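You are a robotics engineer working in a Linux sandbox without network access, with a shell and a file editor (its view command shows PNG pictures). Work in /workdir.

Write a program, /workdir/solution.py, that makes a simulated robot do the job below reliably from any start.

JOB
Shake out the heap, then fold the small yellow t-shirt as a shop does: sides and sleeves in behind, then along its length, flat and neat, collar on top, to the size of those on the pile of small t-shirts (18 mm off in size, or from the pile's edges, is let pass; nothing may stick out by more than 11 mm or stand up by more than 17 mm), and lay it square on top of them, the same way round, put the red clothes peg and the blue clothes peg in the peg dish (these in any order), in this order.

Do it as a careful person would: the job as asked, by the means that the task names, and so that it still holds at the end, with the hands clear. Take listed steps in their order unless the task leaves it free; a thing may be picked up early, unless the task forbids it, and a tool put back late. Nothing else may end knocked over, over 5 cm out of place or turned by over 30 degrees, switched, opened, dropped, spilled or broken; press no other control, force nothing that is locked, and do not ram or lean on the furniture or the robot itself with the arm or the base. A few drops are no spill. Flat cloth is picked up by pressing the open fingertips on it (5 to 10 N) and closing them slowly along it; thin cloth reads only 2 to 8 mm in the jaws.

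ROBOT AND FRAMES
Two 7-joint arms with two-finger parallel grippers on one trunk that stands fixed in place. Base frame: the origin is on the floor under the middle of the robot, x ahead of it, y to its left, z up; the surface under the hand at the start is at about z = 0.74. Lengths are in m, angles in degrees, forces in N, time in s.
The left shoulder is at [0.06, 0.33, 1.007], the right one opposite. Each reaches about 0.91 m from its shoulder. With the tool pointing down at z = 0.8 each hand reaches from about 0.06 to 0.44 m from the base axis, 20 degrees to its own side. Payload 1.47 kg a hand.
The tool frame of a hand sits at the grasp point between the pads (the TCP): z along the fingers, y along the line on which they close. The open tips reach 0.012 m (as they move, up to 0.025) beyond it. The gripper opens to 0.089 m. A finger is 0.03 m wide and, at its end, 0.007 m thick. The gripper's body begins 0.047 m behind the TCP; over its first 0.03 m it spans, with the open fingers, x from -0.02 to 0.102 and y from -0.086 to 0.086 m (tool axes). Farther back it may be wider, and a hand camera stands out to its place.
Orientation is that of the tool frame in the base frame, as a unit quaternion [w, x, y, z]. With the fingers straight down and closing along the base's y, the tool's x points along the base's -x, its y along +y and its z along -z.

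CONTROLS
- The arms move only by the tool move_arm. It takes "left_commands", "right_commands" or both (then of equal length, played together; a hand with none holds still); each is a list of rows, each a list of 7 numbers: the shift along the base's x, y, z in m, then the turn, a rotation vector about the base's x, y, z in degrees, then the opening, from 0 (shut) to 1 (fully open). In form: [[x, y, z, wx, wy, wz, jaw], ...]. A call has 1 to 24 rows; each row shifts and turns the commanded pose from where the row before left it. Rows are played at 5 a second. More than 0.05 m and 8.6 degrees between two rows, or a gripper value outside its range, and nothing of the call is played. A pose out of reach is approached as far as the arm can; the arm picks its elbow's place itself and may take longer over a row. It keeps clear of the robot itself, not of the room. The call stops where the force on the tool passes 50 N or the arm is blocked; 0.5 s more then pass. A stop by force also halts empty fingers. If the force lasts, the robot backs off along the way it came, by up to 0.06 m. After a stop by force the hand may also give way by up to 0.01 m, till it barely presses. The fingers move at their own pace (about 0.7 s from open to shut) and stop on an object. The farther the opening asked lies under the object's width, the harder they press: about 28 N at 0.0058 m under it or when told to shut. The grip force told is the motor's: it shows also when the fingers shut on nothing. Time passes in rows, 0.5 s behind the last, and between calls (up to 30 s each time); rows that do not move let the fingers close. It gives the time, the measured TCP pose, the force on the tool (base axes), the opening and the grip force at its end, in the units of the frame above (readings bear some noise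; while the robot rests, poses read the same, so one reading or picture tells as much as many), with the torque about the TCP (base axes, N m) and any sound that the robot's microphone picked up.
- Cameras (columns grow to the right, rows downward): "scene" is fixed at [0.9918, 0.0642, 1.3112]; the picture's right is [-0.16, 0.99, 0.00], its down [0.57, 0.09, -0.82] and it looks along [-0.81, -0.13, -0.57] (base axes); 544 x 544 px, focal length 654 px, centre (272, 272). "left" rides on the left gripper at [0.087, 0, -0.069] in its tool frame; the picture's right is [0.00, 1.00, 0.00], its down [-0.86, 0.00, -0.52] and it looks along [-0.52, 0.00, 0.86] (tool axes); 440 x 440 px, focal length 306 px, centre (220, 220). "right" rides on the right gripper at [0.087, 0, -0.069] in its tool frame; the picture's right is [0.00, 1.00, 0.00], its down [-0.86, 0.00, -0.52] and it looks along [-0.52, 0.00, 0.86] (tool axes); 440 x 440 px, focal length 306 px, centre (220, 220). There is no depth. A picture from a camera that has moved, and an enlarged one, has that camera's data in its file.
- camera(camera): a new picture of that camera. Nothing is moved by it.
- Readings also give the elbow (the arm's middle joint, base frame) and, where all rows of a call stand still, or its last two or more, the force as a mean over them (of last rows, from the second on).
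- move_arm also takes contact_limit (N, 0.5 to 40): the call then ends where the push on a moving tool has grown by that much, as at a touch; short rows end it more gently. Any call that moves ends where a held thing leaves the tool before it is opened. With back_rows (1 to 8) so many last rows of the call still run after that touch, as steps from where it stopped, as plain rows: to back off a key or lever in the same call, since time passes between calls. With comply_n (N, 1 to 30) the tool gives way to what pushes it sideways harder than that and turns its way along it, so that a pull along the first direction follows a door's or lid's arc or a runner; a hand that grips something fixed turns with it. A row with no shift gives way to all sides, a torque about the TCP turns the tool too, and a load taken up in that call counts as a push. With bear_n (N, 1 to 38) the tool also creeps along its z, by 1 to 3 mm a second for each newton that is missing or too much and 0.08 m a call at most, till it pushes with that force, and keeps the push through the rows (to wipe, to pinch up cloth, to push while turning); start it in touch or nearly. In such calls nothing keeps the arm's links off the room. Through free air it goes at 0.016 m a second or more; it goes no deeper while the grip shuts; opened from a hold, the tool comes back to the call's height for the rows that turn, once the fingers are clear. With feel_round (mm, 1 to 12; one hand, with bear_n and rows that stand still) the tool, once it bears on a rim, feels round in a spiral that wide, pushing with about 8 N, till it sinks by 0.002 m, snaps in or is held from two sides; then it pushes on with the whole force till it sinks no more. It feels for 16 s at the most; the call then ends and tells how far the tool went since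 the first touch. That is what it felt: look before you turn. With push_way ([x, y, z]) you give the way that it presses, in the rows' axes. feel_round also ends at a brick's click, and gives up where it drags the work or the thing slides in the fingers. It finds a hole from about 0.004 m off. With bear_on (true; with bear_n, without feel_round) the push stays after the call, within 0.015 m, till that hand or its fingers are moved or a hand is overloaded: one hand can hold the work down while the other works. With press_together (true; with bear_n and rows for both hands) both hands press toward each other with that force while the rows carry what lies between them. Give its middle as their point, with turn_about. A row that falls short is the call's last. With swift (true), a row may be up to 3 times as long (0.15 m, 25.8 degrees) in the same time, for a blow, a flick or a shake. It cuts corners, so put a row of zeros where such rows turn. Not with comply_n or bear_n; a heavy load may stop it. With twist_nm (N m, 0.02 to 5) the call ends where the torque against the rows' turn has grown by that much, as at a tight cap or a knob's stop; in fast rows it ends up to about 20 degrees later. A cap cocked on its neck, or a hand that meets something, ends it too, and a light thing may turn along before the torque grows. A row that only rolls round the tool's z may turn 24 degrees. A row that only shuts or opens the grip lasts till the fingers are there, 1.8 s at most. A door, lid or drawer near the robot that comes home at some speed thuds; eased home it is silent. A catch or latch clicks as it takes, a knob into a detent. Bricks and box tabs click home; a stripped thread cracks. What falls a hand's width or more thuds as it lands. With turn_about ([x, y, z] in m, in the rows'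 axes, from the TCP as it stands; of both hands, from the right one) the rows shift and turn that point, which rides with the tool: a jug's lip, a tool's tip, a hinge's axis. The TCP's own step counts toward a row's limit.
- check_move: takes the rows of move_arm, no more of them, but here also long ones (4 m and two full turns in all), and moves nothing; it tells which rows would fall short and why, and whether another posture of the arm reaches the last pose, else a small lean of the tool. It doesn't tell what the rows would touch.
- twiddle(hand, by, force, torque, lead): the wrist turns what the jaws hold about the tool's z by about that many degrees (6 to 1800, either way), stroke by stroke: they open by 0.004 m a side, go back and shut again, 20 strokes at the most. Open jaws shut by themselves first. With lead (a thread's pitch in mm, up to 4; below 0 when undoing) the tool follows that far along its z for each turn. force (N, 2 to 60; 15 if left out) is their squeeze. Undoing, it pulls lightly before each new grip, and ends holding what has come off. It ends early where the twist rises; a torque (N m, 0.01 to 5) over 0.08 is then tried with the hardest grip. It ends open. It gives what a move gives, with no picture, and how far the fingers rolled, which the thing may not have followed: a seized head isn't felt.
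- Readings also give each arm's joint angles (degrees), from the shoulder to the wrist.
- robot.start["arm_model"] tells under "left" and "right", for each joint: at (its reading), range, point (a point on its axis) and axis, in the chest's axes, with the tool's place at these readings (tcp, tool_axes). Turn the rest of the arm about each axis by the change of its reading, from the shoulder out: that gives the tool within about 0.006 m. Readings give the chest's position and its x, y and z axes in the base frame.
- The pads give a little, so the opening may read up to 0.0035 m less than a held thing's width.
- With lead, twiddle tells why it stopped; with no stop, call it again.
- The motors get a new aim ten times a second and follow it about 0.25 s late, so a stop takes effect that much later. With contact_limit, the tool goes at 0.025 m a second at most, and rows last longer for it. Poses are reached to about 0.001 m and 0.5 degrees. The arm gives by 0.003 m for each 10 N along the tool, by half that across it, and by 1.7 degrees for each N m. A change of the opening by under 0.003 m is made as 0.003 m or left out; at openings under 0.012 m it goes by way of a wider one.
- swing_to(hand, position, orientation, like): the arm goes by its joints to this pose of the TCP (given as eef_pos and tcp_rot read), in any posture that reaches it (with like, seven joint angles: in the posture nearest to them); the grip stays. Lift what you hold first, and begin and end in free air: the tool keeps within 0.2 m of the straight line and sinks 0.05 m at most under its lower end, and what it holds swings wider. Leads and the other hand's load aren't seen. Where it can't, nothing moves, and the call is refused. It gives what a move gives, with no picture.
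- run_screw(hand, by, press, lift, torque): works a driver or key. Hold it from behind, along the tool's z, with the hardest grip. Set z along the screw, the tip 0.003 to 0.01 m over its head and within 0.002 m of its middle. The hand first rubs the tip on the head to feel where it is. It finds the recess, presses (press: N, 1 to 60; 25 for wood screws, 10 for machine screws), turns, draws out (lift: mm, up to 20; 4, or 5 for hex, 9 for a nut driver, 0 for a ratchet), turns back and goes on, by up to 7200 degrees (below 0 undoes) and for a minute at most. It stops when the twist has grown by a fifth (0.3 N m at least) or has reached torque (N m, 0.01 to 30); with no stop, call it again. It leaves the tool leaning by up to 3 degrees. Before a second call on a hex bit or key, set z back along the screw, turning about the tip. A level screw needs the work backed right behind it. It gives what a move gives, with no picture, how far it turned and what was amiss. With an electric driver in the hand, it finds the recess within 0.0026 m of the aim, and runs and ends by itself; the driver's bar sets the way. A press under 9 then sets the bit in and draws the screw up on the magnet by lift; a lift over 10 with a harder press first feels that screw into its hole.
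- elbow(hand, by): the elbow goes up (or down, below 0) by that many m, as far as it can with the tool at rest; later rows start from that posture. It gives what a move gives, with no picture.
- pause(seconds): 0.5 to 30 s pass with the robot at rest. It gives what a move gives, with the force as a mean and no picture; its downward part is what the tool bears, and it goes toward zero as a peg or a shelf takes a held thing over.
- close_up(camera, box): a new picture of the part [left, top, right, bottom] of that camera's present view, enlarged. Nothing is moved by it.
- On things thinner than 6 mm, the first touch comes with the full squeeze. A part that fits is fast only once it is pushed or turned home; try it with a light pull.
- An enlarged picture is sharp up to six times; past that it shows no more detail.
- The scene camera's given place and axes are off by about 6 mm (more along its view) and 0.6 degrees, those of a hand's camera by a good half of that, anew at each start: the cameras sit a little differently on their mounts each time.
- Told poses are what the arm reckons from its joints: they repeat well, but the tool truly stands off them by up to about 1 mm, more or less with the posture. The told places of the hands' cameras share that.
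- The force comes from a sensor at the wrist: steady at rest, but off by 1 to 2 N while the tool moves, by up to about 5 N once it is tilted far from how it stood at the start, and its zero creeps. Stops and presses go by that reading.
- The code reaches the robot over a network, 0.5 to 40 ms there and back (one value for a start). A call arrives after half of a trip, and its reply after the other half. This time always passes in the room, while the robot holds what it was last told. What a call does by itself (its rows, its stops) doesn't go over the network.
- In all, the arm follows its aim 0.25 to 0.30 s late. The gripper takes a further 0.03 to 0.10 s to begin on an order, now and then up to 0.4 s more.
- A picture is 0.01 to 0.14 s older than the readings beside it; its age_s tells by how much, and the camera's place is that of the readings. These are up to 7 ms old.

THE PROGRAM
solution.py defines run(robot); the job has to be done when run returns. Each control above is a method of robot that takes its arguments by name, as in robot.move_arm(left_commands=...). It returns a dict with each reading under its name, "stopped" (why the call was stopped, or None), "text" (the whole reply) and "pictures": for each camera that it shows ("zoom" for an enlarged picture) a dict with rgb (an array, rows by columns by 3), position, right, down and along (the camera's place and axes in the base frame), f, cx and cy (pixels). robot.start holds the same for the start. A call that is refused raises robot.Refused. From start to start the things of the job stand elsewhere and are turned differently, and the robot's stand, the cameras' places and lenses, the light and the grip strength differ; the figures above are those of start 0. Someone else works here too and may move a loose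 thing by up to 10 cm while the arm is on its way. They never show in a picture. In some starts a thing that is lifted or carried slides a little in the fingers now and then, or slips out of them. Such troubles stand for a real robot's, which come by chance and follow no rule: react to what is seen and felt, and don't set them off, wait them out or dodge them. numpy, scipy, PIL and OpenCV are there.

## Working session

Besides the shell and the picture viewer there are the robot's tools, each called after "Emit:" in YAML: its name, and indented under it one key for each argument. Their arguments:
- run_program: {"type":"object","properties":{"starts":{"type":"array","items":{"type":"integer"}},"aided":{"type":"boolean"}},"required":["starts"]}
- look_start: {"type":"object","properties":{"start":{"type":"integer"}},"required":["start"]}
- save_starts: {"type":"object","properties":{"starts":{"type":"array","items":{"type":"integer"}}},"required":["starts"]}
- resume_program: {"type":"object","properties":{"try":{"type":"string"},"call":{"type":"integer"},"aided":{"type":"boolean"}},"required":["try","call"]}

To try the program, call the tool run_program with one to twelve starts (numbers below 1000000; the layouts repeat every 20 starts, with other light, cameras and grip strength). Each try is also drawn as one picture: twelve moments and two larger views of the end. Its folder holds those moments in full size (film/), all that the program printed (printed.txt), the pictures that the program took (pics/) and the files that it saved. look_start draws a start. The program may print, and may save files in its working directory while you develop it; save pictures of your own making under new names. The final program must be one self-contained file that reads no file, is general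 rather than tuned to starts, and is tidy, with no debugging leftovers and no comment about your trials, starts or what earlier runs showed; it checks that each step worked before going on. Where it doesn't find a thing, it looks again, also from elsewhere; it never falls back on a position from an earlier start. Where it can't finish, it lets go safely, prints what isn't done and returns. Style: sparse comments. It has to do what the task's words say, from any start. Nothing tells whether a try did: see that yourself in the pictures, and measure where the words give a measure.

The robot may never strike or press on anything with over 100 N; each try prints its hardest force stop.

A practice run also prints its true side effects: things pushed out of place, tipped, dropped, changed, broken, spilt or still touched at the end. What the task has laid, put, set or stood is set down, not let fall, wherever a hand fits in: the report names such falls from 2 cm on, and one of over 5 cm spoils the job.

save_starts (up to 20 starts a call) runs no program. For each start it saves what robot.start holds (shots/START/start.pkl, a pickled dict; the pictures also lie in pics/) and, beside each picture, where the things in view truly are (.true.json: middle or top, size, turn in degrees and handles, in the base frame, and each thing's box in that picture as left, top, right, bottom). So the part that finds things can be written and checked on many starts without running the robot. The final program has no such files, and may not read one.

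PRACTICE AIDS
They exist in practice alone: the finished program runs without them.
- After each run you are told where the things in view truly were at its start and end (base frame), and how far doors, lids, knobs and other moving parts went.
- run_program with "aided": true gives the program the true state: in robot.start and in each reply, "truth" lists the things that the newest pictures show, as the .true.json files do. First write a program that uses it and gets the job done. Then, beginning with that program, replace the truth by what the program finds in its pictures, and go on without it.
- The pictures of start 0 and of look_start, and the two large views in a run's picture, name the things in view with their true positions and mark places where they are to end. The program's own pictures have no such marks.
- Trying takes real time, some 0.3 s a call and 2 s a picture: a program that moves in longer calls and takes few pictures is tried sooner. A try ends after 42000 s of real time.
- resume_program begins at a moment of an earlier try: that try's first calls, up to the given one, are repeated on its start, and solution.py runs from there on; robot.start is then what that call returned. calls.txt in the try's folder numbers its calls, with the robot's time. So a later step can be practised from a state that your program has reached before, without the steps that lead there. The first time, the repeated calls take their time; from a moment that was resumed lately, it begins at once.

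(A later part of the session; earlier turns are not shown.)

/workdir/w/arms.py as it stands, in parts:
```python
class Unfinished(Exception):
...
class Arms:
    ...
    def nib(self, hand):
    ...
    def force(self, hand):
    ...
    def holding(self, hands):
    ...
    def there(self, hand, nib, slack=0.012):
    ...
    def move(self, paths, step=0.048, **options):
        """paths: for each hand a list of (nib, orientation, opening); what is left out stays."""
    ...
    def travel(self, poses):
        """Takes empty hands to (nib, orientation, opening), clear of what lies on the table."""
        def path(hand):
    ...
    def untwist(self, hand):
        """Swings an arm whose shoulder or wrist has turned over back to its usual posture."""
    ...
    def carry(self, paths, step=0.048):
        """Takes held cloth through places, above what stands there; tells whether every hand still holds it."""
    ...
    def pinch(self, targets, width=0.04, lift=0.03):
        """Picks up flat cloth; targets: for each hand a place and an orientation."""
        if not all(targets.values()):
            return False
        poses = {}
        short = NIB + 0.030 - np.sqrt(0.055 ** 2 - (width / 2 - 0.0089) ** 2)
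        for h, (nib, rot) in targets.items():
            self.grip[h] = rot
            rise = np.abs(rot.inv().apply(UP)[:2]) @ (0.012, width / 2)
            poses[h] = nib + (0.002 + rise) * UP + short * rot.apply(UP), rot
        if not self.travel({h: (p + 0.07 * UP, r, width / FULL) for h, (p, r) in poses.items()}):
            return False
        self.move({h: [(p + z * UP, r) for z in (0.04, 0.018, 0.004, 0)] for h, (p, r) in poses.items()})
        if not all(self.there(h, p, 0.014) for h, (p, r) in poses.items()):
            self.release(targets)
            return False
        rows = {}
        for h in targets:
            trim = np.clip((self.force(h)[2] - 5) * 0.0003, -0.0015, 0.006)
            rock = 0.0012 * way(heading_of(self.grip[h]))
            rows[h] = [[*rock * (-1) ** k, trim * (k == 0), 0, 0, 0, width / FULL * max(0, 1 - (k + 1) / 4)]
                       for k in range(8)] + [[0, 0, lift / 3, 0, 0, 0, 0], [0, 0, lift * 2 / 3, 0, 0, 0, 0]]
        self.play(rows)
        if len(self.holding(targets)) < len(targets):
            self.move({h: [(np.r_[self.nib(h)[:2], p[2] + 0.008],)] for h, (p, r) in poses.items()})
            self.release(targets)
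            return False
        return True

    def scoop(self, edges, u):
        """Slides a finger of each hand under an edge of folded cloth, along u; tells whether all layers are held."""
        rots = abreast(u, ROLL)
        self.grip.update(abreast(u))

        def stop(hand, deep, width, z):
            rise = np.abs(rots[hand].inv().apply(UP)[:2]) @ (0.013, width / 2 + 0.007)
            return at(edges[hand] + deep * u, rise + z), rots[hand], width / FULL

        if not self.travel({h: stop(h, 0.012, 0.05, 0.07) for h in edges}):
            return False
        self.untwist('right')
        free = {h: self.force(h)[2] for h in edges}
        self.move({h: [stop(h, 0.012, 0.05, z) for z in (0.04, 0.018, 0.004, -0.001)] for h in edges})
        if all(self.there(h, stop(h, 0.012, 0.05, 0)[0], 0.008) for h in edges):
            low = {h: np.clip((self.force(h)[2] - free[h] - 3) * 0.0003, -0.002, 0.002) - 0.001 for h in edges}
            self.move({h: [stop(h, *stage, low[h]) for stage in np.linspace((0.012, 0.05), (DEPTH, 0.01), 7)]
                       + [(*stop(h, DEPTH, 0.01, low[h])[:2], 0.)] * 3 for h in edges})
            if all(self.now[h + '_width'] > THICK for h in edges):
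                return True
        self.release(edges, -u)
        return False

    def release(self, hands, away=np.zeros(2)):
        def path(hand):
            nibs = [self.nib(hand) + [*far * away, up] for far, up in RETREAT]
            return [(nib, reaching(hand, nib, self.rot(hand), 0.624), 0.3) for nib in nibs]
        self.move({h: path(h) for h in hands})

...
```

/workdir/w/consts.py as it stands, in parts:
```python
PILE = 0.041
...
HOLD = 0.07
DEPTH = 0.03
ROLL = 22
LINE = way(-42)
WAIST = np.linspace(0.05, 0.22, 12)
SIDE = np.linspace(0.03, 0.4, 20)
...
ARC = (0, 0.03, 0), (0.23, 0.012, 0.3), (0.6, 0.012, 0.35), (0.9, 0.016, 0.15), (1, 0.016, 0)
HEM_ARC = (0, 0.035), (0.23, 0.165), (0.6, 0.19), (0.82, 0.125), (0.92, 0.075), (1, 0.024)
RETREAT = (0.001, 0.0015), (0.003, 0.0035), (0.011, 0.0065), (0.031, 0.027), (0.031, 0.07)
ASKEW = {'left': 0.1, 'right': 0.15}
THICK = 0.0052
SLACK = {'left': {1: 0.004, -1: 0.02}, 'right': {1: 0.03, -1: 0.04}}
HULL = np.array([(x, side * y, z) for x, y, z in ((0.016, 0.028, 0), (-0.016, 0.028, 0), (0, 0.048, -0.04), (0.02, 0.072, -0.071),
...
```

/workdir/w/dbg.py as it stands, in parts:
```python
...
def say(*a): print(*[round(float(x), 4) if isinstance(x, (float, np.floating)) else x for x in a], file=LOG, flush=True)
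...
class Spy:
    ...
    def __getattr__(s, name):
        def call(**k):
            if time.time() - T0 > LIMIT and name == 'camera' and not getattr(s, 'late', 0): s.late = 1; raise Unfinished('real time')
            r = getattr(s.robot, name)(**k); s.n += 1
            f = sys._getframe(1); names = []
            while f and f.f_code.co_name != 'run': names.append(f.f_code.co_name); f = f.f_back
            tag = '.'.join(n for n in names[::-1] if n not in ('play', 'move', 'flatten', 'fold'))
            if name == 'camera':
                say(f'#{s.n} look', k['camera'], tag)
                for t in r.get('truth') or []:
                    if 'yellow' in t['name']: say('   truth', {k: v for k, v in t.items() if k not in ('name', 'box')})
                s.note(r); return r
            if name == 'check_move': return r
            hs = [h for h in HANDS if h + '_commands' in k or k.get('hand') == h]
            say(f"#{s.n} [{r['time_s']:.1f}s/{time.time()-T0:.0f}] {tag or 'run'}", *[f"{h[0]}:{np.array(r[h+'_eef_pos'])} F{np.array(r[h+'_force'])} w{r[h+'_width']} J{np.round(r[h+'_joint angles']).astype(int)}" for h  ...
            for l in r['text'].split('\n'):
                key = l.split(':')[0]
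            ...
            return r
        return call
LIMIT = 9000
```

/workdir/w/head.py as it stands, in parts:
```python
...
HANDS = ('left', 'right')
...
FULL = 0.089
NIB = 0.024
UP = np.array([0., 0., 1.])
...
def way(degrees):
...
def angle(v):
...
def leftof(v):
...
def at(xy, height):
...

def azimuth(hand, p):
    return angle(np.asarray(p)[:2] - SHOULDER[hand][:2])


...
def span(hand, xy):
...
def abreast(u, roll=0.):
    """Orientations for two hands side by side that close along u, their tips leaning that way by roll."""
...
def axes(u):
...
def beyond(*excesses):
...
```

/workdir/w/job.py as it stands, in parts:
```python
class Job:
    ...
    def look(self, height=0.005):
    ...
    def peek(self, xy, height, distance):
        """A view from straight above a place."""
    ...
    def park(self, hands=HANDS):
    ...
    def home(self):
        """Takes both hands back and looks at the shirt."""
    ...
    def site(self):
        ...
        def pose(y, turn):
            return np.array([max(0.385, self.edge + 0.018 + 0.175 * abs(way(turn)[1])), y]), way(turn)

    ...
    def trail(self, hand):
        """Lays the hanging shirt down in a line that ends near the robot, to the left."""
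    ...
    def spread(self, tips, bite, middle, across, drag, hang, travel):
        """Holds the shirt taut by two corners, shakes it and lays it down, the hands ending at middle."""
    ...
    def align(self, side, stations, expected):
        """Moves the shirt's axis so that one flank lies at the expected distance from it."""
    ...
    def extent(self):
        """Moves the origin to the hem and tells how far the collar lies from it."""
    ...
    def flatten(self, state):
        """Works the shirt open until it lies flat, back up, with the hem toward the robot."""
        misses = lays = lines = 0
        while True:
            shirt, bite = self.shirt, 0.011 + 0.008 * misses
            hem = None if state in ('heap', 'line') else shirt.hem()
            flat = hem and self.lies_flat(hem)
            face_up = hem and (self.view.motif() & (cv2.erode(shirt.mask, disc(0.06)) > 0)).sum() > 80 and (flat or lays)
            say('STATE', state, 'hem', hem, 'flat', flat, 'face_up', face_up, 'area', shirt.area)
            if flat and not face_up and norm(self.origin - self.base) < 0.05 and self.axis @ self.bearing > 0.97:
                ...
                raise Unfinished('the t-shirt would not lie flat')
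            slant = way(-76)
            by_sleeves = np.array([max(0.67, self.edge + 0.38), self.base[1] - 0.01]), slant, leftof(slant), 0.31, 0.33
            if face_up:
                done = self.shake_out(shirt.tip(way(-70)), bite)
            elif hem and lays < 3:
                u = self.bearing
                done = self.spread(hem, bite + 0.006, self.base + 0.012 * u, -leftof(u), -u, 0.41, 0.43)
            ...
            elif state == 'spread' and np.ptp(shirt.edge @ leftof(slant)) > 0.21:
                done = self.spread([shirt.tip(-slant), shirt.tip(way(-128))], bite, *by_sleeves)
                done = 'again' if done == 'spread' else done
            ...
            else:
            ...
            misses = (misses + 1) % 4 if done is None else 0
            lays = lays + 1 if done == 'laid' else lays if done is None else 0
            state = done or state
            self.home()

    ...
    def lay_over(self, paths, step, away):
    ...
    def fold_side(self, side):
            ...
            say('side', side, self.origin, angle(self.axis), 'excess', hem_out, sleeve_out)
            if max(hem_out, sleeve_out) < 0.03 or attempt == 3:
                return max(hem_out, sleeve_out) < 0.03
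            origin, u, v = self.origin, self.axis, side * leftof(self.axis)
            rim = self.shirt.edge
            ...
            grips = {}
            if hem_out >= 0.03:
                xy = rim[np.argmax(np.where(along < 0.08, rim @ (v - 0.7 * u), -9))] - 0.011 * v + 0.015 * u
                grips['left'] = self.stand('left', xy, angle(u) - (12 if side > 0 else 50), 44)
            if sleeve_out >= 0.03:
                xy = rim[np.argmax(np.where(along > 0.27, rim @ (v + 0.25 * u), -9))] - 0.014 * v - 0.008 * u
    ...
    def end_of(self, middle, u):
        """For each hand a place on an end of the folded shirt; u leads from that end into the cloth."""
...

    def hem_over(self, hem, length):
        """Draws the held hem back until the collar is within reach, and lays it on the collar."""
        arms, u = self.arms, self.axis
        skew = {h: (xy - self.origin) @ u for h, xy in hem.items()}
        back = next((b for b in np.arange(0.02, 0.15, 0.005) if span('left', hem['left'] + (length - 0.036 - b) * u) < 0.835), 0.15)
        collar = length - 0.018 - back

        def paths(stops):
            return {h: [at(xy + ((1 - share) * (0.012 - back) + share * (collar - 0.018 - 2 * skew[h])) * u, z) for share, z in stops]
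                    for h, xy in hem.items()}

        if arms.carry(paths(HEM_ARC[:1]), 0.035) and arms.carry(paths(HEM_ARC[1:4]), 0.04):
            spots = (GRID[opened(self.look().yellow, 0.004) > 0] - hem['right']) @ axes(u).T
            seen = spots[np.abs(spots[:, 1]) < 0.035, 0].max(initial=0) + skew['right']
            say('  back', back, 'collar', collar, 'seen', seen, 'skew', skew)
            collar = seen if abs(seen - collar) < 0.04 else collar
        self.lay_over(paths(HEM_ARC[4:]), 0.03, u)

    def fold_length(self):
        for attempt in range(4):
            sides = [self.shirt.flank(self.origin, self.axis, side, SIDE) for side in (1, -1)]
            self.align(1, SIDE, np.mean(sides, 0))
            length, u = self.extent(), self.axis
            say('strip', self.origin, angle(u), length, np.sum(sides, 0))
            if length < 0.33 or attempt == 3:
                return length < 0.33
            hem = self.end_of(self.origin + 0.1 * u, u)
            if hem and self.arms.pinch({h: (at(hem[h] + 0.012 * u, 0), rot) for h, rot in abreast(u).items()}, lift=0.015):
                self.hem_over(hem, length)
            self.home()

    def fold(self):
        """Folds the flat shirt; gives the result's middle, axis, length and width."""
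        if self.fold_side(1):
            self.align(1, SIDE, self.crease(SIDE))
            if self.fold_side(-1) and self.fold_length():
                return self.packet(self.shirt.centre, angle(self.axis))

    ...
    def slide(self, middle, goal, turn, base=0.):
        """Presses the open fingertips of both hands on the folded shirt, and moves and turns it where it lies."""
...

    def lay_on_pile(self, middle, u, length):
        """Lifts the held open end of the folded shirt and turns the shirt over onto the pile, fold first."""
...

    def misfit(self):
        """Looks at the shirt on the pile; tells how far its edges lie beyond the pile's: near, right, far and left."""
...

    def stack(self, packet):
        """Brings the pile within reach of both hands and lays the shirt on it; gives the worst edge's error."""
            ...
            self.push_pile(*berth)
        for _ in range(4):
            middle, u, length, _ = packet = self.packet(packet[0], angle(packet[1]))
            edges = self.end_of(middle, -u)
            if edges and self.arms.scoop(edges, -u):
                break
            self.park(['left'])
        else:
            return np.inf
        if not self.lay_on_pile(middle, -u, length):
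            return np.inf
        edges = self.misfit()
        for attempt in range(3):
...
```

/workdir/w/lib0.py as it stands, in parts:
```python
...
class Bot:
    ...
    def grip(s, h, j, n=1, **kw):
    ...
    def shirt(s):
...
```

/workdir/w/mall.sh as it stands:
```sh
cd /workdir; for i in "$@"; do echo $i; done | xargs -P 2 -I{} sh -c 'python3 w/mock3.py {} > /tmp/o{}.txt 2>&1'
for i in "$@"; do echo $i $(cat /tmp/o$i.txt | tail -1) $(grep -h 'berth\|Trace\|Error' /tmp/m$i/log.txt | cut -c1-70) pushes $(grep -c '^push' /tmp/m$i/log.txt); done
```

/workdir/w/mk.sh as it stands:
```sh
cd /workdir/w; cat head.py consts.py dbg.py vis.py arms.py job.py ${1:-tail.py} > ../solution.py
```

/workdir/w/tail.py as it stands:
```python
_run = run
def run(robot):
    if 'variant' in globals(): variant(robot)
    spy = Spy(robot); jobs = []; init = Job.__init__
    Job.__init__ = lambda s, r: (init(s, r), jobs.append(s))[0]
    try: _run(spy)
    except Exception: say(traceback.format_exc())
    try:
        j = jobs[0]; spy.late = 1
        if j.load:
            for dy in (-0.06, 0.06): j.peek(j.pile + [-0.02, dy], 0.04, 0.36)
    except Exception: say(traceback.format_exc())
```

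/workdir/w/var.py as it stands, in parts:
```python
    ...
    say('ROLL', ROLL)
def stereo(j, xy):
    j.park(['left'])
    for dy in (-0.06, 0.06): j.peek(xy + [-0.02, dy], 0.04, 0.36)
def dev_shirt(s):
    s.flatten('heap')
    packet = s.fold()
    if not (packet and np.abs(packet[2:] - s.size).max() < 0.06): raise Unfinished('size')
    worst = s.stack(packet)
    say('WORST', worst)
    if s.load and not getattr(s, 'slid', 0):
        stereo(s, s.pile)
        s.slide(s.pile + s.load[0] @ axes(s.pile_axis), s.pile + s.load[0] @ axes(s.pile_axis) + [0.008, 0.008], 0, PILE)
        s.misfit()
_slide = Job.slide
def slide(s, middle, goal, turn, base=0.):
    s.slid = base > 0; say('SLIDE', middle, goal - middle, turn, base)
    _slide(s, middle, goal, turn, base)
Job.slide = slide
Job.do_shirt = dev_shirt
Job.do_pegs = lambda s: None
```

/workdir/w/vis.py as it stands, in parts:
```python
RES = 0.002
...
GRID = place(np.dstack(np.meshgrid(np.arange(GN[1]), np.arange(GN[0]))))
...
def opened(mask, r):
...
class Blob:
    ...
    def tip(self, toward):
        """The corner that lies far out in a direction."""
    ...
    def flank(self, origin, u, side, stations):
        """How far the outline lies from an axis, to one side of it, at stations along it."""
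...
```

```bash
cd /workdir; grep -h '  back' runs/024*/log.txt | cut -c1-150; grep -h '^survey' runs/024*/log.txt; for f in head arms job consts; do cp w/$f.py w/${f}_v4.py; done
python3 - <<'E'
import re
def sub(f, a, b, n=1):
    s = open(f).read(); assert s.count(a) == n, (f, a, s.count(a)); open(f, 'w').write(s.replace(a, b))
H, A, J, C = ('/workdir/w/%s.py' % n for n in ('head', 'arms', 'job', 'consts'))
sub(H, '''def azimuth(hand, p):''', '''def fingertips(xy, height, rot, width):
    """Where the nib has to be for the open fingers to reach down to that height."""
    rise = np.abs(rot.inv().apply(UP)[:2]) @ (0.014, width / 2 + 0.007)
    return at(xy, height + rise) + shortening(width) * rot.apply(UP)


def shortening(width):
    return NIB + 0.030 - np.sqrt(0.055 ** 2 - (width / 2 - 0.0089) ** 2)


def azimuth(hand, p):''')
sub(A, '''        short = NIB + 0.030 - np.sqrt(0.055 ** 2 - (width / 2 - 0.0089) ** 2)
''', '')
sub(A, "+ short * rot.apply(UP), rot", "+ shortening(width) * rot.apply(UP), rot")
s = open(A).read()
i, j = s.index('    def scoop('), s.index('    def release(')
s = s[:i] + '''    def gather(self, edges, u, bite, clear):
        """Takes all layers at an edge of folded cloth: one finger bears on them, the other sweeps in along the table."""
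        self.grip.update(abreast(u))
        wide = bite + clear

        def stop(hand, width, height, thick=0.):
            rot = abreast(u, np.degrees(np.arcsin(min(0.28, thick / (width + 0.007)))))[hand]
            return fingertips(edges[hand] + (bite - width / 2) * u, height, rot, width), rot, width / FULL

        if not self.travel({h: stop(h, wide, 0.07) for h in edges}):
            return False
        self.untwist('right')
        free = {h: self.force(h)[2] for h in edges}
        self.move({h: [stop(h, wide, z) for z in (0.04, 0.02, 0.008, 0.004)] for h in edges})
        if all(self.there(h, stop(h, wide, 0.004)[0], 0.01) for h in edges):
            seat = {}
            for h in edges:
                load = self.force(h)[2] - free[h]
                thick = self.nib(h)[2] - stop(h, wide, 0)[0][2] - 0.0005 * beyond(3 - load)
                seat[h] = -GIVE * (max(load, 3) + 3), max(thick, 0.002)
            say('  seat', seat)
            self.move({h: [stop(h, wide, *seat[h])] * 2 for h in edges})
            widths = np.linspace(wide, 0.008, round(wide / 0.007))[1:]
            self.move({h: [stop(h, w, *seat[h]) for w in widths] + [(*stop(h, 0.008, *seat[h])[:2], 0.)] * 3 for h in edges})
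            self.move({h: [(self.nib(h) + 0.015 * UP,)] for h in edges})
            if len(self.holding(edges)) == len(edges):
                return True
        self.release(edges, -u)
        return False

''' + s[j:]
open(A, 'w').write(s)
sub(C, "DEPTH = 0.03\nROLL = 22\n", "GIVE = 0.0003\nHEM_BITE = 0.032\n")
sub(C, "THICK = 0.0052\n", "")
sub(C, "HEM_ARC = (0, 0.035), (0.23, 0.165), (0.6, 0.19), (0.82, 0.125), (0.92, 0.075), (1, 0.024)",
       "HEM_ARC = (0, 0.035), (0.23, 0.152), (0.6, 0.178), (0.82, 0.118), (0.92, 0.072), (1, 0.022)")
sub(J, "abreast(u, ROLL)", "abreast(u, 12)")
# site margin
sub(J, "self.edge + 0.018 + 0.175", "self.edge + 0.032 + 0.175")
# flatten
sub(J, '''            slant = way(-76)
            by_sleeves = np.array([max(0.67, self.edge + 0.38), self.base[1] - 0.01]), slant, leftof(slant), 0.31, 0.33
''', '''            slant = way(-84)
            by_sleeves = np.array([max(0.68, self.edge + 0.365), self.base[1]]), slant, leftof(slant), 0.33, 0.4
''')
sub(J, '''            elif hem and lays < 3:
''', '''            elif state == 'laid' and not flat and lays < 2:
                done = self.spread([shirt.tip(way(82)), shirt.tip(way(-82))], bite, *by_sleeves)
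                done = 'again' if done == 'spread' else done
            elif hem and lays < 2 + bool(flat):
''')
sub(J, "            lays = lays + 1 if done == 'laid' else lays if done is None else 0\n", "            lays = 0 if done in ('heap', 'line') else lays + (done == 'laid')\n")
sub(J, "(flat or lays)", "(flat or state == 'laid')")
sub(J, "shirt.tip(way(-128))", "shirt.tip(way(-133))")
# side acceptance
sub(J, '''            if max(hem_out, sleeve_out) < 0.03 or attempt == 3:
                return max(hem_out, sleeve_out) < 0.03
''', '''            hem_open, sleeve_open = hem_out > 0.03, sleeve_out > (0.052 if side > 0 else 0.03)
            if not (hem_open or sleeve_open) or attempt == 3:
                return not (hem_open or sleeve_open)
''')
sub(J, "if hem_out >= 0.03:", "if hem_open:")
sub(J, "if sleeve_out >= 0.03:", "if sleeve_open:")
s = open(J).read()
i, j = s.index('    def hem_over('), s.index('    def fold(self)')
s = s[:i] + '''    def hem_over(self, hem, length):
        """Draws the held hem back until the collar is within reach, and lays it on the shoulders."""
        arms, u, short = self.arms, self.axis, HEM_BITE + 0.018
        skew = {h: (xy - self.origin) @ u for h, xy in hem.items()}
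        back = next((b for b in np.arange(0.02, 0.14, 0.005) if span('left', hem['left'] + (length - short - b) * u) < 0.825), 0.14)
        collar = length - back - 0.012

        def paths(stops):
            return {h: [at(xy + ((1 - share) * (HEM_BITE - back) + share * (collar - short - 2 * skew[h])) * u, z) for share, z in stops]
                    for h, xy in hem.items()}

        if arms.carry(paths(HEM_ARC[:1]), 0.035) and arms.carry(paths(HEM_ARC[1:4]), 0.04):
            spots = (GRID[opened(self.look().yellow, 0.004) > 0] - hem['right']) @ axes(u).T
            seen = spots[np.abs(spots[:, 1]) < 0.035, 0].max(initial=0) + skew['right']
            say('  back', back, 'collar', collar, 'seen', seen, 'skew', skew)
            collar = seen if abs(seen - collar) < 0.04 else collar
        self.lay_over(paths(HEM_ARC[4:]), 0.03, 1.3 * u)

    def fold_length(self):
        for attempt in range(5):
            sides = [self.shirt.flank(self.origin, self.axis, side, SIDE) for side in (1, -1)]
            self.align(1, SIDE, np.mean(sides, 0))
            length, u = self.extent(), self.axis
            say('strip', self.origin, angle(u), length, np.sum(sides, 0))
            hem = self.end_of(self.origin + 0.1 * u, u)
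            if length < 0.33 or attempt == 4 or not hem:
                return length < 0.33
            overhang = self.edge + 0.016 - min(xy[0] for xy in hem.values())
            if overhang > 0:
                middle = self.origin + 0.2 * u
                self.slide(middle, middle + (overhang + 0.018) * u, 0)
            elif self.arms.gather(hem, u, HEM_BITE, 0.009):
                self.hem_over(hem, length)
            self.home()

''' + s[j:]
i, j = s.index('    def lay_on_pile('), s.index('    def misfit(')
s = s[:i] + '''    def lift(self, edges, u, bite, drop):
        """Lifts the folded shirt by its open end; puts it back if a half of it stays behind."""
        arms = self.arms
        if not arms.gather(edges, u, bite, 0.022):
            return False
        stops = (0, 0.02), (0.02, 0.07), (0.08, 0.16), (0.14, PILE + drop + 0.025)
        paths = {h: [at(xy + (bite + far) * u, z) for far, z in stops] for h, xy in edges.items()}
        if arms.carry({h: path[1:] for h, path in paths.items()}, 0.04):
            along, across = axes(u) @ (GRID[opened(self.look().yellow, 0.004) > 0] - np.mean(list(edges.values()), 0)).T
            behind = np.sum((along < bite + 0.05) & (np.abs(across) < 0.1)) * RES ** 2
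            say('  behind', behind)
            if behind < 0.003:
                return True
        self.lay_over({h: paths[h][-2::-1] for h in arms.holding(HANDS) or HANDS}, 0.04, -u)
        return False

    def lay_on_pile(self, drop):
        """Lays the hanging shirt on the pile, fold first, so that its lower half comes on top."""
        arms, ahead = self.arms, self.pile_axis
        arms.grip.update(abreast(ahead))
        ends = {h: self.pile + (drop - self.size[0] / 2) * ahead + side * HOLD * leftof(ahead) for h, side in zip(HANDS, (1, -1))}
        starts = {h: at(xy - (drop + 0.012) * ahead, PILE + drop + 0.025) for h, xy in ends.items()}
        arc = (drop - 0.004, drop - 0.005), (0.6 * drop, 0.7 * drop), (0.2 * drop, 0.33 * drop), (0.012, 0.035), (0, 0.016)
        if arms.carry({h: [p + share * (arms.nib(h) - p) for share in (0.12, 0.03, 0)] for h, p in starts.items()}, 0.045) and \\
                arms.carry({h: [at(xy - back * ahead, PILE + z) for back, z in arc] for h, xy in ends.items()}, 0.035):
            arms.release(HANDS, 1.3 * ahead)
            return True
        for hand in arms.holding(HANDS):
            self.park([h for h in HANDS if h != hand])
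            self.trail(hand)
        return False

''' + s[j:]
open(J, 'w').write(s)
E
grep -n "scoop\|lay_on_pile\|DEPTH\|ROLL\|THICK" w/job.py w/arms.py w/fake.py w/var.py
```

```text
  back 0.12 collar 0.3331 seen 0.3364 skew {'left': np.float64(0.002739321663739407), 'right': np.float64(-0.004950971517078485)}
  back 0.13 collar 0.3184 seen 0.3189 skew {'left': np.float64(-0.009069659324463129), 'right': np.float64(0.0005228550906774533)}
  back 0.125 collar 0.3496 seen 0.3411 skew {'left': np.float64(6.331149693527027e-05), 'right': np.float64(-0.0033516578816613824)}
  back 0.15 collar 0.2945 seen 0.345 skew {'left': np.float64(-0.006577344705998345), 'right': np.float64(0.006058295878876854)}
  back 0.135 collar 0.3146 seen 0.3315 skew {'left': np.float64(-0.0071899768758228524), 'right': np.float64(0.003762373547767887)}
  back 0.085 collar 0.374 seen 0.391 skew {'left': np.float64(-0.003007843942466119), 'right': np.float64(-0.008979435771062687)}
  back 0.105 collar 0.3548 seen 0.3585 skew {'left': np.float64(-0.0059713207984835), 'right': np.float64(0.007204593418094567)}
  back 0.11 collar 0.3633 seen 0.3588 skew {'left': np.float64(0.005294474139582045), 'right': np.float64(-0.005582322963138445)}
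survey [ 0.492 -0.198] 0.258 [ 0.385 -0.23 ] 9.0
survey [ 0.543 -0.313] 0.306 [ 0.385 -0.26 ] -3.0
survey [ 0.441 -0.304] 0.206 [ 0.385 -0.27 ] -6.0
survey [ 0.599 -0.315] 0.362 [ 0.389 -0.25 ] -3.0
survey [ 0.649 -0.312] 0.41 [ 0.428 -0.28 ] 0.0
survey [ 0.647 -0.31 ] 0.408 [ 0.435 -0.25 ] -3.0
survey [ 0.638 -0.3  ] 0.408 [ 0.435 -0.25 ] -3.0
survey [ 0.646 -0.312] 0.406 [ 0.424 -0.24 ] 0.0
survey [ 0.441 -0.312] 0.2 [ 0.385 -0.27 ] -6.0
survey [ 0.633 -0.3  ] 0.398 [ 0.416 -0.24 ] 0.0
survey [ 0.442 -0.198] 0.208 [ 0.385 -0.23 ] -3.0
survey [ 0.487 -0.257] 0.254 [ 0.385 -0.26 ] -3.0
w/job.py:533:    def lay_on_pile(self, drop):
w/job.py:571:            if edges and self.arms.scoop(edges, -u):
w/job.py:576:        if not self.lay_on_pile(middle, -u, length):
w/fake.py:36:    elif name == 'lay_on_pile':
w/fake.py:41:THICK = -1
w/var.py:3:    global ROLL
w/var.py:4:    ROLL = (18, 30)[int(robot.start['left_eef_pos'][0] * 1e4) % 2]
w/var.py:5:    say('ROLL', ROLL)
```

```bash
cd /workdir; python3 - <<'E'
def sub(f, a, b, n=1):
    s = open(f).read(); assert s.count(a) == n, (f, a, s.count(a)); open(f, 'w').write(s.replace(a, b))
H, A, J, C = ('/workdir/w/%s.py' % n for n in ('head', 'arms', 'job', 'consts'))
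sub(J, "self.lay_over({h: paths[h][-2::-1] for h in arms.holding(HANDS) or HANDS}, 0.04, -u)", "self.lay_over({h: path[-2::-1] for h, path in paths.items()}, 0.04, -u)")
sub(J, '''    def lay_on_pile(self, drop):
        """Lays the hanging shirt on the pile, fold first, so that its lower half comes on top."""
        arms, ahead = self.arms, self.pile_axis
        arms.grip.update(abreast(ahead))
        ends = {h: self.pile + (drop - self.size[0] / 2) * ahead + side * HOLD * leftof(ahead) for h, side in zip(HANDS, (1, -1))}
''', '''    def lay_on_pile(self, spots, drop):
        """Lays the hanging shirt on the pile, fold first and front up; spots: where it is held, from its middle."""
        arms, ahead = self.arms, self.pile_axis
        arms.grip.update(abreast(ahead))
        ends = {h: self.pile + spot @ axes(ahead) for h, spot in spots.items()}
''')
sub(J, '''        for _ in range(4):
            middle, u, length, _ = packet = self.packet(packet[0], angle(packet[1]))
            edges = self.end_of(middle, -u)
            if edges and self.arms.scoop(edges, -u):
                break
            self.park(['left'])
        else:
            return np.inf
        if not self.lay_on_pile(middle, -u, length):
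            return np.inf
''', '''        for bite in (0.038, 0.045, 0.052):
            middle, u, length, _ = packet = self.packet(packet[0], angle(packet[1]))
            edges, drop = self.end_of(middle, -u), length - bite - 0.012
            if edges and length < 0.29 and self.lift(edges, -u, bite, drop):
                break
            self.park(['left'])
        else:
            return np.inf
        if not self.lay_on_pile({h: axes(u) @ (xy - middle) * [1, -1] - [bite, 0] for h, xy in edges.items()}, drop):
            return np.inf
''')
sub('/workdir/w/fake.py', "THICK = -1\n", "")
sub('/workdir/w/dbg.py', """w{r[h+'_width']} J""", """{('T'+str(np.array(r[h+'_ft_torque']))+' ') if 'gather' in tag else ''}w{r[h+'_width']} J""")
sub('/workdir/w/dbg.py', "LIMIT = 9000", "LIMIT = 8500")
open('/workdir/w/var.py','w').write('''
def stereo(j, xy):
    j.park(['left'])
    for dy in (-0.06, 0.06): j.peek(xy + [-0.02, dy], 0.04, 0.36)
def dev_shirt(s):
    s.flatten('heap')
    packet = s.fold()
    if not (packet and np.abs(packet[2:] - s.size).max() < 0.06): raise Unfinished('size')
    worst = s.stack(packet)
    say('WORST', worst)
    if s.load and not getattr(s, 'slid', 0):
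        s.slide(s.pile + s.load[0] @ axes(s.pile_axis), s.pile + s.load[0] @ axes(s.pile_axis) + [0.006, 0.006], 0, PILE)
        s.misfit()
_slide = Job.slide
def slide(s, middle, goal, turn, base=0.):
    s.slid = base > 0; say('SLIDE', middle, goal - middle, turn, base)
    _slide(s, middle, goal, turn, base)
Job.slide = slide
_spread, _shake = Job.spread, Job.shake_out
def late():
    if time.time() - T0 > 4600: raise Unfinished('flatten took too long')
Job.spread = lambda s, *a: late() or _spread(s, *a)
Job.shake_out = lambda s, *a: late() or _shake(s, *a)
Job.do_shirt = dev_shirt
Job.do_pegs = lambda s: None
''')
E
sed -i 's/^OFFLINE/_lift = Job.lift\nJob.lift = lambda s, *a: _lift(s, *a) or True\nOFFLINE/' w/fake.py; sh w/mk.sh "fake.py var.py tail.py"; sh w/mall.sh 0 2 5 17; grep -v look /tmp/m5/log.txt | grep -A22 '^strip' | sed 's/ F\[[^]]*\]//g; s/ T\[[^]]*\]//g' | cut -c1-220 | head -60
```

```text
0 Done. berth [ 0.465 -0.46 ] 20 [ 0.655 -0.12 ] 20 0.0019 pushes 3
2 Done. berth [ 0.413 -0.48 ] 15 [ 0.61 -0.18] 10 0.0046 pushes 3
5 Done. berth [ 0.519 -0.44 ] 30 [ 0.564 -0.15 ] 30 0.0261 pushes 3
17 Done. berth [ 0.426 -0.46 ] 10 [ 0.64 -0.14] 10 0.0027 pushes 3
strip [ 0.438 -0.216] -0.0023 0.46 [0.206 0.208 0.21  0.21  0.21  0.21  0.212 0.212 0.212 0.214 0.216 0.216 0.216 0.216 0.22  0.22  0.22  0.22  0.22  0.224]
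#74 [97.6s/6] dev_shirt.fold_length.gather.travel l:[ 0.45  -0.137  0.837] w0.041 J[20  0  0 90  0 90  0] r:[ 0.449 -0.288  0.835] w0.041 J[20  0  0 90  0 90  0]
#75 [98.9s/6] dev_shirt.fold_length.gather l:[ 0.45  -0.137  0.771] w0.041 J[20  0  0 90  0 90  0] r:[ 0.449 -0.288  0.769] w0.041 J[20  0  0 90  0 90  0]
  seat {'left': (-0.0018, np.float64(0.0025000000000000035)), 'right': (-0.0018, np.float64(0.0025000000000000035))}
#76 [99.8s/6] dev_shirt.fold_length.gather l:[ 0.448 -0.137  0.767] w0.041 J[20  0  0 90  0 90  0] r:[ 0.448 -0.288  0.764] w0.041 J[20  0  0 90  0 90  0]
#77 [101.9s/6] dev_shirt.fold_length.gather l:[ 0.462 -0.137  0.768] w0.004 J[20  0  0 90  0 90  0] r:[ 0.462 -0.288  0.765] w0.004 J[20  0  0 90  0 90  0]
#78 [102.6s/6] dev_shirt.fold_length.gather l:[ 0.462 -0.137  0.783] w0.004 J[20  0  0 90  0 90  0] r:[ 0.462 -0.288  0.78 ] w0.004 J[20  0  0 90  0 90  0]
#79 [103.9s/6] dev_shirt.fold_length.hem_over.carry l:[ 0.355 -0.137  0.797] w0.004 J[20  0  0 90  0 90  0] r:[ 0.355 -0.288  0.799] w0.004 J[20  0  0 90  0 90  0]
#80 [106.6s/6] dev_shirt.fold_length.hem_over.carry l:[ 0.653 -0.136  0.88 ] w0.004 J[20  0  0 90  0 90  0] r:[ 0.655 -0.288  0.882] w0.004 J[20  0  0 90  0 90  0]
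  back 0.115 collar 0.333 seen 0.0 skew {'left': np.float64(-2.8824775582416844e-06), 'right': np.float64(2.645561978180742e-06)}
#82 [107.9s/6] dev_shirt.fold_length.hem_over.lay_over.carry l:[ 0.715 -0.133  0.781] w0.004 J[20  0  0 90  0 90  0] r:[ 0.721 -0.288  0.786] w0.004 J[20  0  0 90  0 90  0]
#83 [109.6s/6] dev_shirt.fold_length.hem_over.lay_over.fake_release.release l:[ 0.753 -0.131  0.849] w0.0267 J[20  0  0 90  0 90  0] r:[ 0.76  -0.288  0.856] w0.0267 J[20  0  0 90  0 90  0]
#84 [111.5s/6] dev_shirt.fold_length.home.park.travel l:[0.56  0.2   1.044] w0.089 J[20  0  0 90  0 90  0] r:[ 0.473 -0.27   1.26 ] w0.089 J[20  0  0 90  0 90  0]
strip [ 0.526 -0.215] 0.0 0.246 [-2.   -2.   -2.    0.21  0.21  0.21  0.21  0.21  0.21  0.21  0.21  0.21  0.21  0.21  0.21  0.21 -2.   -2.   -2.   -2.  ]
#86 [112.8s/6] dev_shirt.packet.find.peek.travel r:[ 0.591 -0.215  1.048] w0.089 J[20  0  0 90  0 90  0]
packet [ 0.649 -0.215] 0.0 0.246 0.21
#88 [114.3s/6] dev_shirt.stack.find_pile.find.peek.travel r:[ 0.549 -0.649  1.073] w0.089 J[20  0  0 90  0 90  0]
pile [ 0.607 -0.649] 3.0699 [0.25  0.218]
berth [ 0.519 -0.44 ] 30 [ 0.564 -0.15 ] 30 0.0261
SLIDE [ 0.649 -0.215] [-0.085  0.033] -75.0 0.0
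#90 [116.2s/7] dev_shirt.stack.turn_round.slide.slide.slide.travel l:[ 0.619 -0.151  0.833] w0.089 J[20  0  0 90  0 90  0] r:[ 0.675 -0.276  0.834] w0.089 J[20  0  0 90  0 90  0]
#91 [117.5s/7] dev_shirt.stack.turn_round.slide.slide.slide l:[ 0.62  -0.152  0.766] w0.089 J[20  0  0 90  0 90  0] r:[ 0.675 -0.276  0.766] w0.089 J[20  0  0 90  0 90  0]
#92 [120.4s/7] dev_shirt.stack.turn_round.slide.slide.slide l:[ 0.614 -0.14   0.761] w0.089 J[20  0  0 90  0 90  0] r:[ 0.512 -0.224  0.761] w0.089 J[20  0  0 90  0 90  0]
#93 [121.3s/7] dev_shirt.stack.turn_round.slide.slide.slide l:[ 0.614 -0.14   0.826] w0.089 J[20  0  0 90  0 90  0] r:[ 0.512 -0.224  0.826] w0.089 J[20  0  0 90  0 90  0]
#94 [122.8s/7] dev_shirt.stack.turn_round.park.travel l:[0.56  0.2   1.044] w0.089 J[20  0  0 90  0 90  0]
#95 [125.1s/7] dev_shirt.stack.turn_round.packet.find.peek.travel r:[ 0.506 -0.182  1.048] w0.089 J[20  0  0 90  0 90  0]
packet [ 0.564 -0.183] -75.0601 0.2454 0.2123
SLIDE [ 0.564 -0.183] [-0.     0.033] -74.9399 0.0
#97 [127.0s/7] dev_shirt.stack.turn_round.slide.slide.slide.travel l:[ 0.538 -0.123  0.834] w0.089 J[20  0  0 90  0 90  0] r:[ 0.59  -0.244  0.834] w0.089 J[20  0  0 90  0 90  0]
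#98 [128.3s/7] dev_shirt.stack.turn_round.slide.slide.slide l:[ 0.538 -0.123  0.766] w0.089 J[20  0  0 90  0 90  0] r:[ 0.59  -0.244  0.766] w0.089 J[20  0  0 90  0 90  0]
#99 [131.2s/7] dev_shirt.stack.turn_round.slide.slide.slide l:[ 0.615 -0.108  0.761] w0.089 J[20  0  0 90  0 90  0] r:[ 0.512 -0.191  0.761] w0.089 J[20  0  0 90  0 90  0]
#100 [132.1s/7] dev_shirt.stack.turn_round.slide.slide.slide l:[ 0.615 -0.108  0.826] w0.089 J[20  0  0 90  0 90  0] r:[ 0.512 -0.191  0.826] w0.089 J[20  0  0 90  0 90  0]
#101 [133.6s/7] dev_shirt.stack.turn_round.park.travel l:[0.56  0.2   1.044] w0.089 J[20  0  0 90  0 90  0]
#102 [135.9s/7] dev_shirt.stack.turn_round.packet.find.peek.travel r:[ 0.506 -0.15   1.048] w0.089 J[20  0  0 90  0 90  0]
packet [ 0.564 -0.15 ] -150.3482 0.2454 0.2108
push (0, 15) (array([ 0.637, -0.757]), np.float64(93.06986875553059)) to [ 0.52 -0.44] 30.0
```

```bash
cd /workdir; python3 - <<'E'
def sub(f, a, b, n=1):
    s = open(f).read(); assert s.count(a) == n, (f, a, s.count(a)); open(f, 'w').write(s.replace(a, b))
J='/workdir/w/job.py'
sub(J, '''            slant = way(-84)
            by_sleeves = np.array([max(0.68, self.edge + 0.365), self.base[1]]), slant, leftof(slant), 0.33, 0.4
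''', '')
sub(J, '''        misses = lays = lines = 0
''', '''        misses = lays = lines = 0
        slant = way(-84)
        by_sleeves = np.maximum([0.68, self.base[1]], [self.edge + 0.365, self.pile[1] + 0.375]), slant, leftof(slant), 0.33, 0.4
''')
E
sh w/mk.sh "fake.py var.py tail.py"; sh w/mall.sh 0 2 5 14;  grep -v look /tmp/m5/log.txt | grep -A22 'lift.gather.travel' | sed 's/ F\[[^]]*\]//g; s/ T\[[^]]*\]//g; s/ J\[[^]]*\]//g' | cut -c1-220 | head -24; grep -h 'out of reach\|> ' /tmp/m{0,2,5,14}/log.txt | sort | uniq -c; sed -n 1,200p w/mock3.py | head -80
```

```text
0 Done. berth [ 0.465 -0.46 ] 20 [ 0.655 -0.12 ] 20 0.0019 pushes 3
2 Done. berth [ 0.413 -0.48 ] 15 [ 0.61 -0.18] 10 0.0046 pushes 3
5 Done. berth [ 0.519 -0.44 ] 30 [ 0.564 -0.15 ] 30 0.0261 pushes 3
14 Done. berth [ 0.397 -0.46 ] 5 [ 0.655 -0.12 ] 0 0.0034 pushes 4
#112 [148.4s/6] dev_shirt.stack.<lambda>.lift.gather.travel l:[ 0.426 -0.139  0.835] w0.06 r:[ 0.5   -0.269  0.832] w0.06
#113 [149.7s/6] dev_shirt.stack.<lambda>.lift.gather l:[ 0.426 -0.139  0.769] w0.06 r:[ 0.5   -0.269  0.766] w0.06
  seat {'left': (-0.0018, np.float64(0.0025000000000000035)), 'right': (-0.0018, np.float64(0.0025000000000000035))}
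#114 [150.6s/6] dev_shirt.stack.<lambda>.lift.gather l:[ 0.425 -0.14   0.764] w0.06 r:[ 0.499 -0.269  0.761] w0.06
#115 [153.3s/6] dev_shirt.stack.<lambda>.lift.gather l:[ 0.444 -0.127  0.768] w0.004 r:[ 0.519 -0.258  0.765] w0.004
#116 [154.0s/6] dev_shirt.stack.<lambda>.lift.gather l:[ 0.444 -0.127  0.783] w0.004 r:[ 0.519 -0.258  0.78 ] w0.004
#117 [156.1s/6] dev_shirt.stack.<lambda>.lift.carry l:[ 0.573 -0.054  1.024] w0.004 r:[ 0.648 -0.185  1.025] w0.004
  behind 0.0
#119 [158.8s/6] dev_shirt.stack.lay_on_pile.carry l:[ 0.371 -0.426  1.019] w0.004 r:[ 0.449 -0.563  1.025] w0.004
#120 [161.5s/6] dev_shirt.stack.lay_on_pile.carry l:[ 0.55  -0.325  0.816] w0.004 r:[ 0.629 -0.46   0.821] w0.004
#121 [163.0s/6] dev_shirt.stack.lay_on_pile.fake_release.release l:[ 0.585 -0.304  0.886] w0.0267 r:[ 0.664 -0.439  0.891] w0.0267
#122 [164.7s/6] dev_shirt.stack.misfit.park.travel l:[0.56  0.2   1.044] w0.089
#123 [166.2s/6] dev_shirt.stack.misfit.packet.find.peek.travel r:[ 0.462 -0.44   1.089] w0.089
packet [ 0.52 -0.44] 30.0203 0.227 0.2038
RESULT [-0.011 -0.007 -0.012 -0.007] (array([0., 0.]), np.float64(-0.06420399216813166)) [0.227 0.204]
WORST 0.0116
SLIDE [ 0.52 -0.44] [0.006 0.006] 0 0.041
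#125 [168.1s/6] dev_shirt.slide.slide.slide.travel l:[ 0.528 -0.363  0.87 ] w0.089 r:[ 0.504 -0.504  0.875] w0.089
#126 [169.4s/6] dev_shirt.slide.slide.slide l:[ 0.528 -0.363  0.802] w0.089 r:[ 0.504 -0.504  0.807] w0.089
#127 [172.3s/6] dev_shirt.slide.slide.slide l:[ 0.533 -0.357  0.797] w0.089 r:[ 0.51  -0.498  0.802] w0.089
#128 [173.2s/6] dev_shirt.slide.slide.slide l:[ 0.533 -0.357  0.862] w0.089 r:[ 0.51  -0.498  0.867] w0.089
#129 [175.1s/6] dev_shirt.misfit.park.travel l:[0.56  0.2   1.044] w0.089
#130 [177.0s/6] dev_shirt.misfit.packet.find.peek.travel r:[ 0.462 -0.44   1.089] w0.089
import sys, os, json, numpy as np, cv2
sys.path.insert(0,'/workdir/w')
from mock import *
from util import project
class Free:
    def __init__(s,k): s.k=k; s.at=k.at; s.p,s.R,s.P,s.A=k.fk(k.at)
    def fk(s,q): return s.p,s.R,s.P,s.A
    def ik(s,p,R,q,n=0): s.p,s.R=p,R; return np.radians([20,0,0,90,0,90,0]),0
class Mock3(Mock):
    def gap(s): return 1 if len(sys.argv)<3 else Mock.gap(s)
    def elbow(s,**k): return s.reply('ELBOW')
    def __init__(s,i):
        Mock.__init__(s,i); s.k={h:Free(k) if len(sys.argv)<3 else k for h,k in s.k.items()}; s.things={}
        for cam in ('scene','left','right'):
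            for t in json.load(open(f'/workdir/shots/{i}/pics/000_{cam}.true.json'))['things']:
                if 'centre' in t: s.things[t['name']]=t
        from lay import LAY
        s.things={k:v for k,v in LAY[i].items() if isinstance(v,dict)}; s.edge=LAY[i]['edge']; s.things['small folded green t-shirt']['size']=[0.2,0.223,0.02]
        s.start['truth']=[]; s.heap=np.array(s.things['small yellow t-shirt']['centre'])
        if 'small folded green t-shirt' not in s.things: s.things['small folded green t-shirt']=dict(centre=list(s.heap+[0,-0.35,0]),size=[.215,.244,.021],yaw=-85)
    def move_arm(s,**k):
        f=sys._getframe(1); names={}
        while f: names[f.f_code.co_name]=f.f_locals; f=f.f_back
        if 'push_pile' in names and 'end' in names['push_pile'] and 'find_pile' not in names:
            L=names['push_pile']; t=s.things['small folded green t-shirt']; t['centre'][:2]=list(L['expected']); t['yaw']=sol.angle(L['self'].pile_axis)+L['spin']*(L['self'].pile is not L['expected'])-90
        if 'put_peg' in names and 'move' not in names and 'goal' in names['put_peg']:
            L=names['put_peg']; s.things[L['colour']+' clothes peg']['centre'][:2]=list(L['goal']); s.things[L['colour']+' clothes peg']['yaw']=sol.angle(L['u'])
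        r=Mock.move_arm(s,**k)
        if 'put_peg' in names: r['right_width']=0.016
        return r
    def camera(s,camera):
        r=s.reply(); p,R,_,_=s.k[camera].fk(s.q[camera])
        pic=dict(position=p+R@[0.087,0,-0.069],right=R@[0,1,0],down=R@[-0.855,0,-0.519],along=R@[-0.519,0,0.855],f=306,cx=220,cy=220)
        im=np.zeros((440,440,3),'u1'); im[:]=(120,100,90)
        def poly(P,c):
            uv,z=project(pic,P)
            if (z>0.01).all(): cv2.fillPoly(im,[np.round((uv-0.5)*16).astype('i4')],c,cv2.LINE_AA,4)
        e=s.edge
        for x in np.arange(e,1.3,0.2):
            for y in np.arange(-1.2,0.8,0.2): poly([[x,y,.74],[x+.21,y,.74],[x+.21,y+.21,.74],[x,y+.21,.74]],(185,140,98))
        for n,c,z in (('small folded green t-shirt',(70,120,85),.781),('peg dish',(20,90,95),.768),('red clothes peg',(170,30,25),.75),('blue clothes peg',(25,60,160),.75)):
            t=s.things.get(n)
            if not t: continue
            a=np.radians(t['yaw']); u=np.array([np.cos(a),np.sin(a)]); v=np.array([-u[1],u[0]])
            poly([[*(t['centre'][:2]+i*u*t['size'][0]/2+j*v*t['size'][1]/2),z] for i,j in ((1,1),(1,-1),(-1,-1),(-1,1))],c)
        if sol.SH['poly'] is None: poly([[*(s.heap[:2]+0.1*np.array([np.cos(t),np.sin(t)])),0.75] for t in np.arange(0,6.28,0.5)],(190,145,25))
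        pic['rgb']=im; r['pictures']={camera:pic}; return r
os.makedirs('/tmp/m'+sys.argv[1],exist_ok=True); os.chdir('/tmp/m'+sys.argv[1]); sys.path.insert(0,'/workdir')
import solution as sol
if len(sys.argv)<3: sol.Arms.askew=lambda s,h:0
sol.run(Mock3(int(sys.argv[1])))
```

```bash
cd /workdir; sh w/mk.sh "var.py tail.py"; python3 -c "import ast;ast.parse(open('solution.py').read())"; grep -c fake_ solution.py
```

```text
0
```

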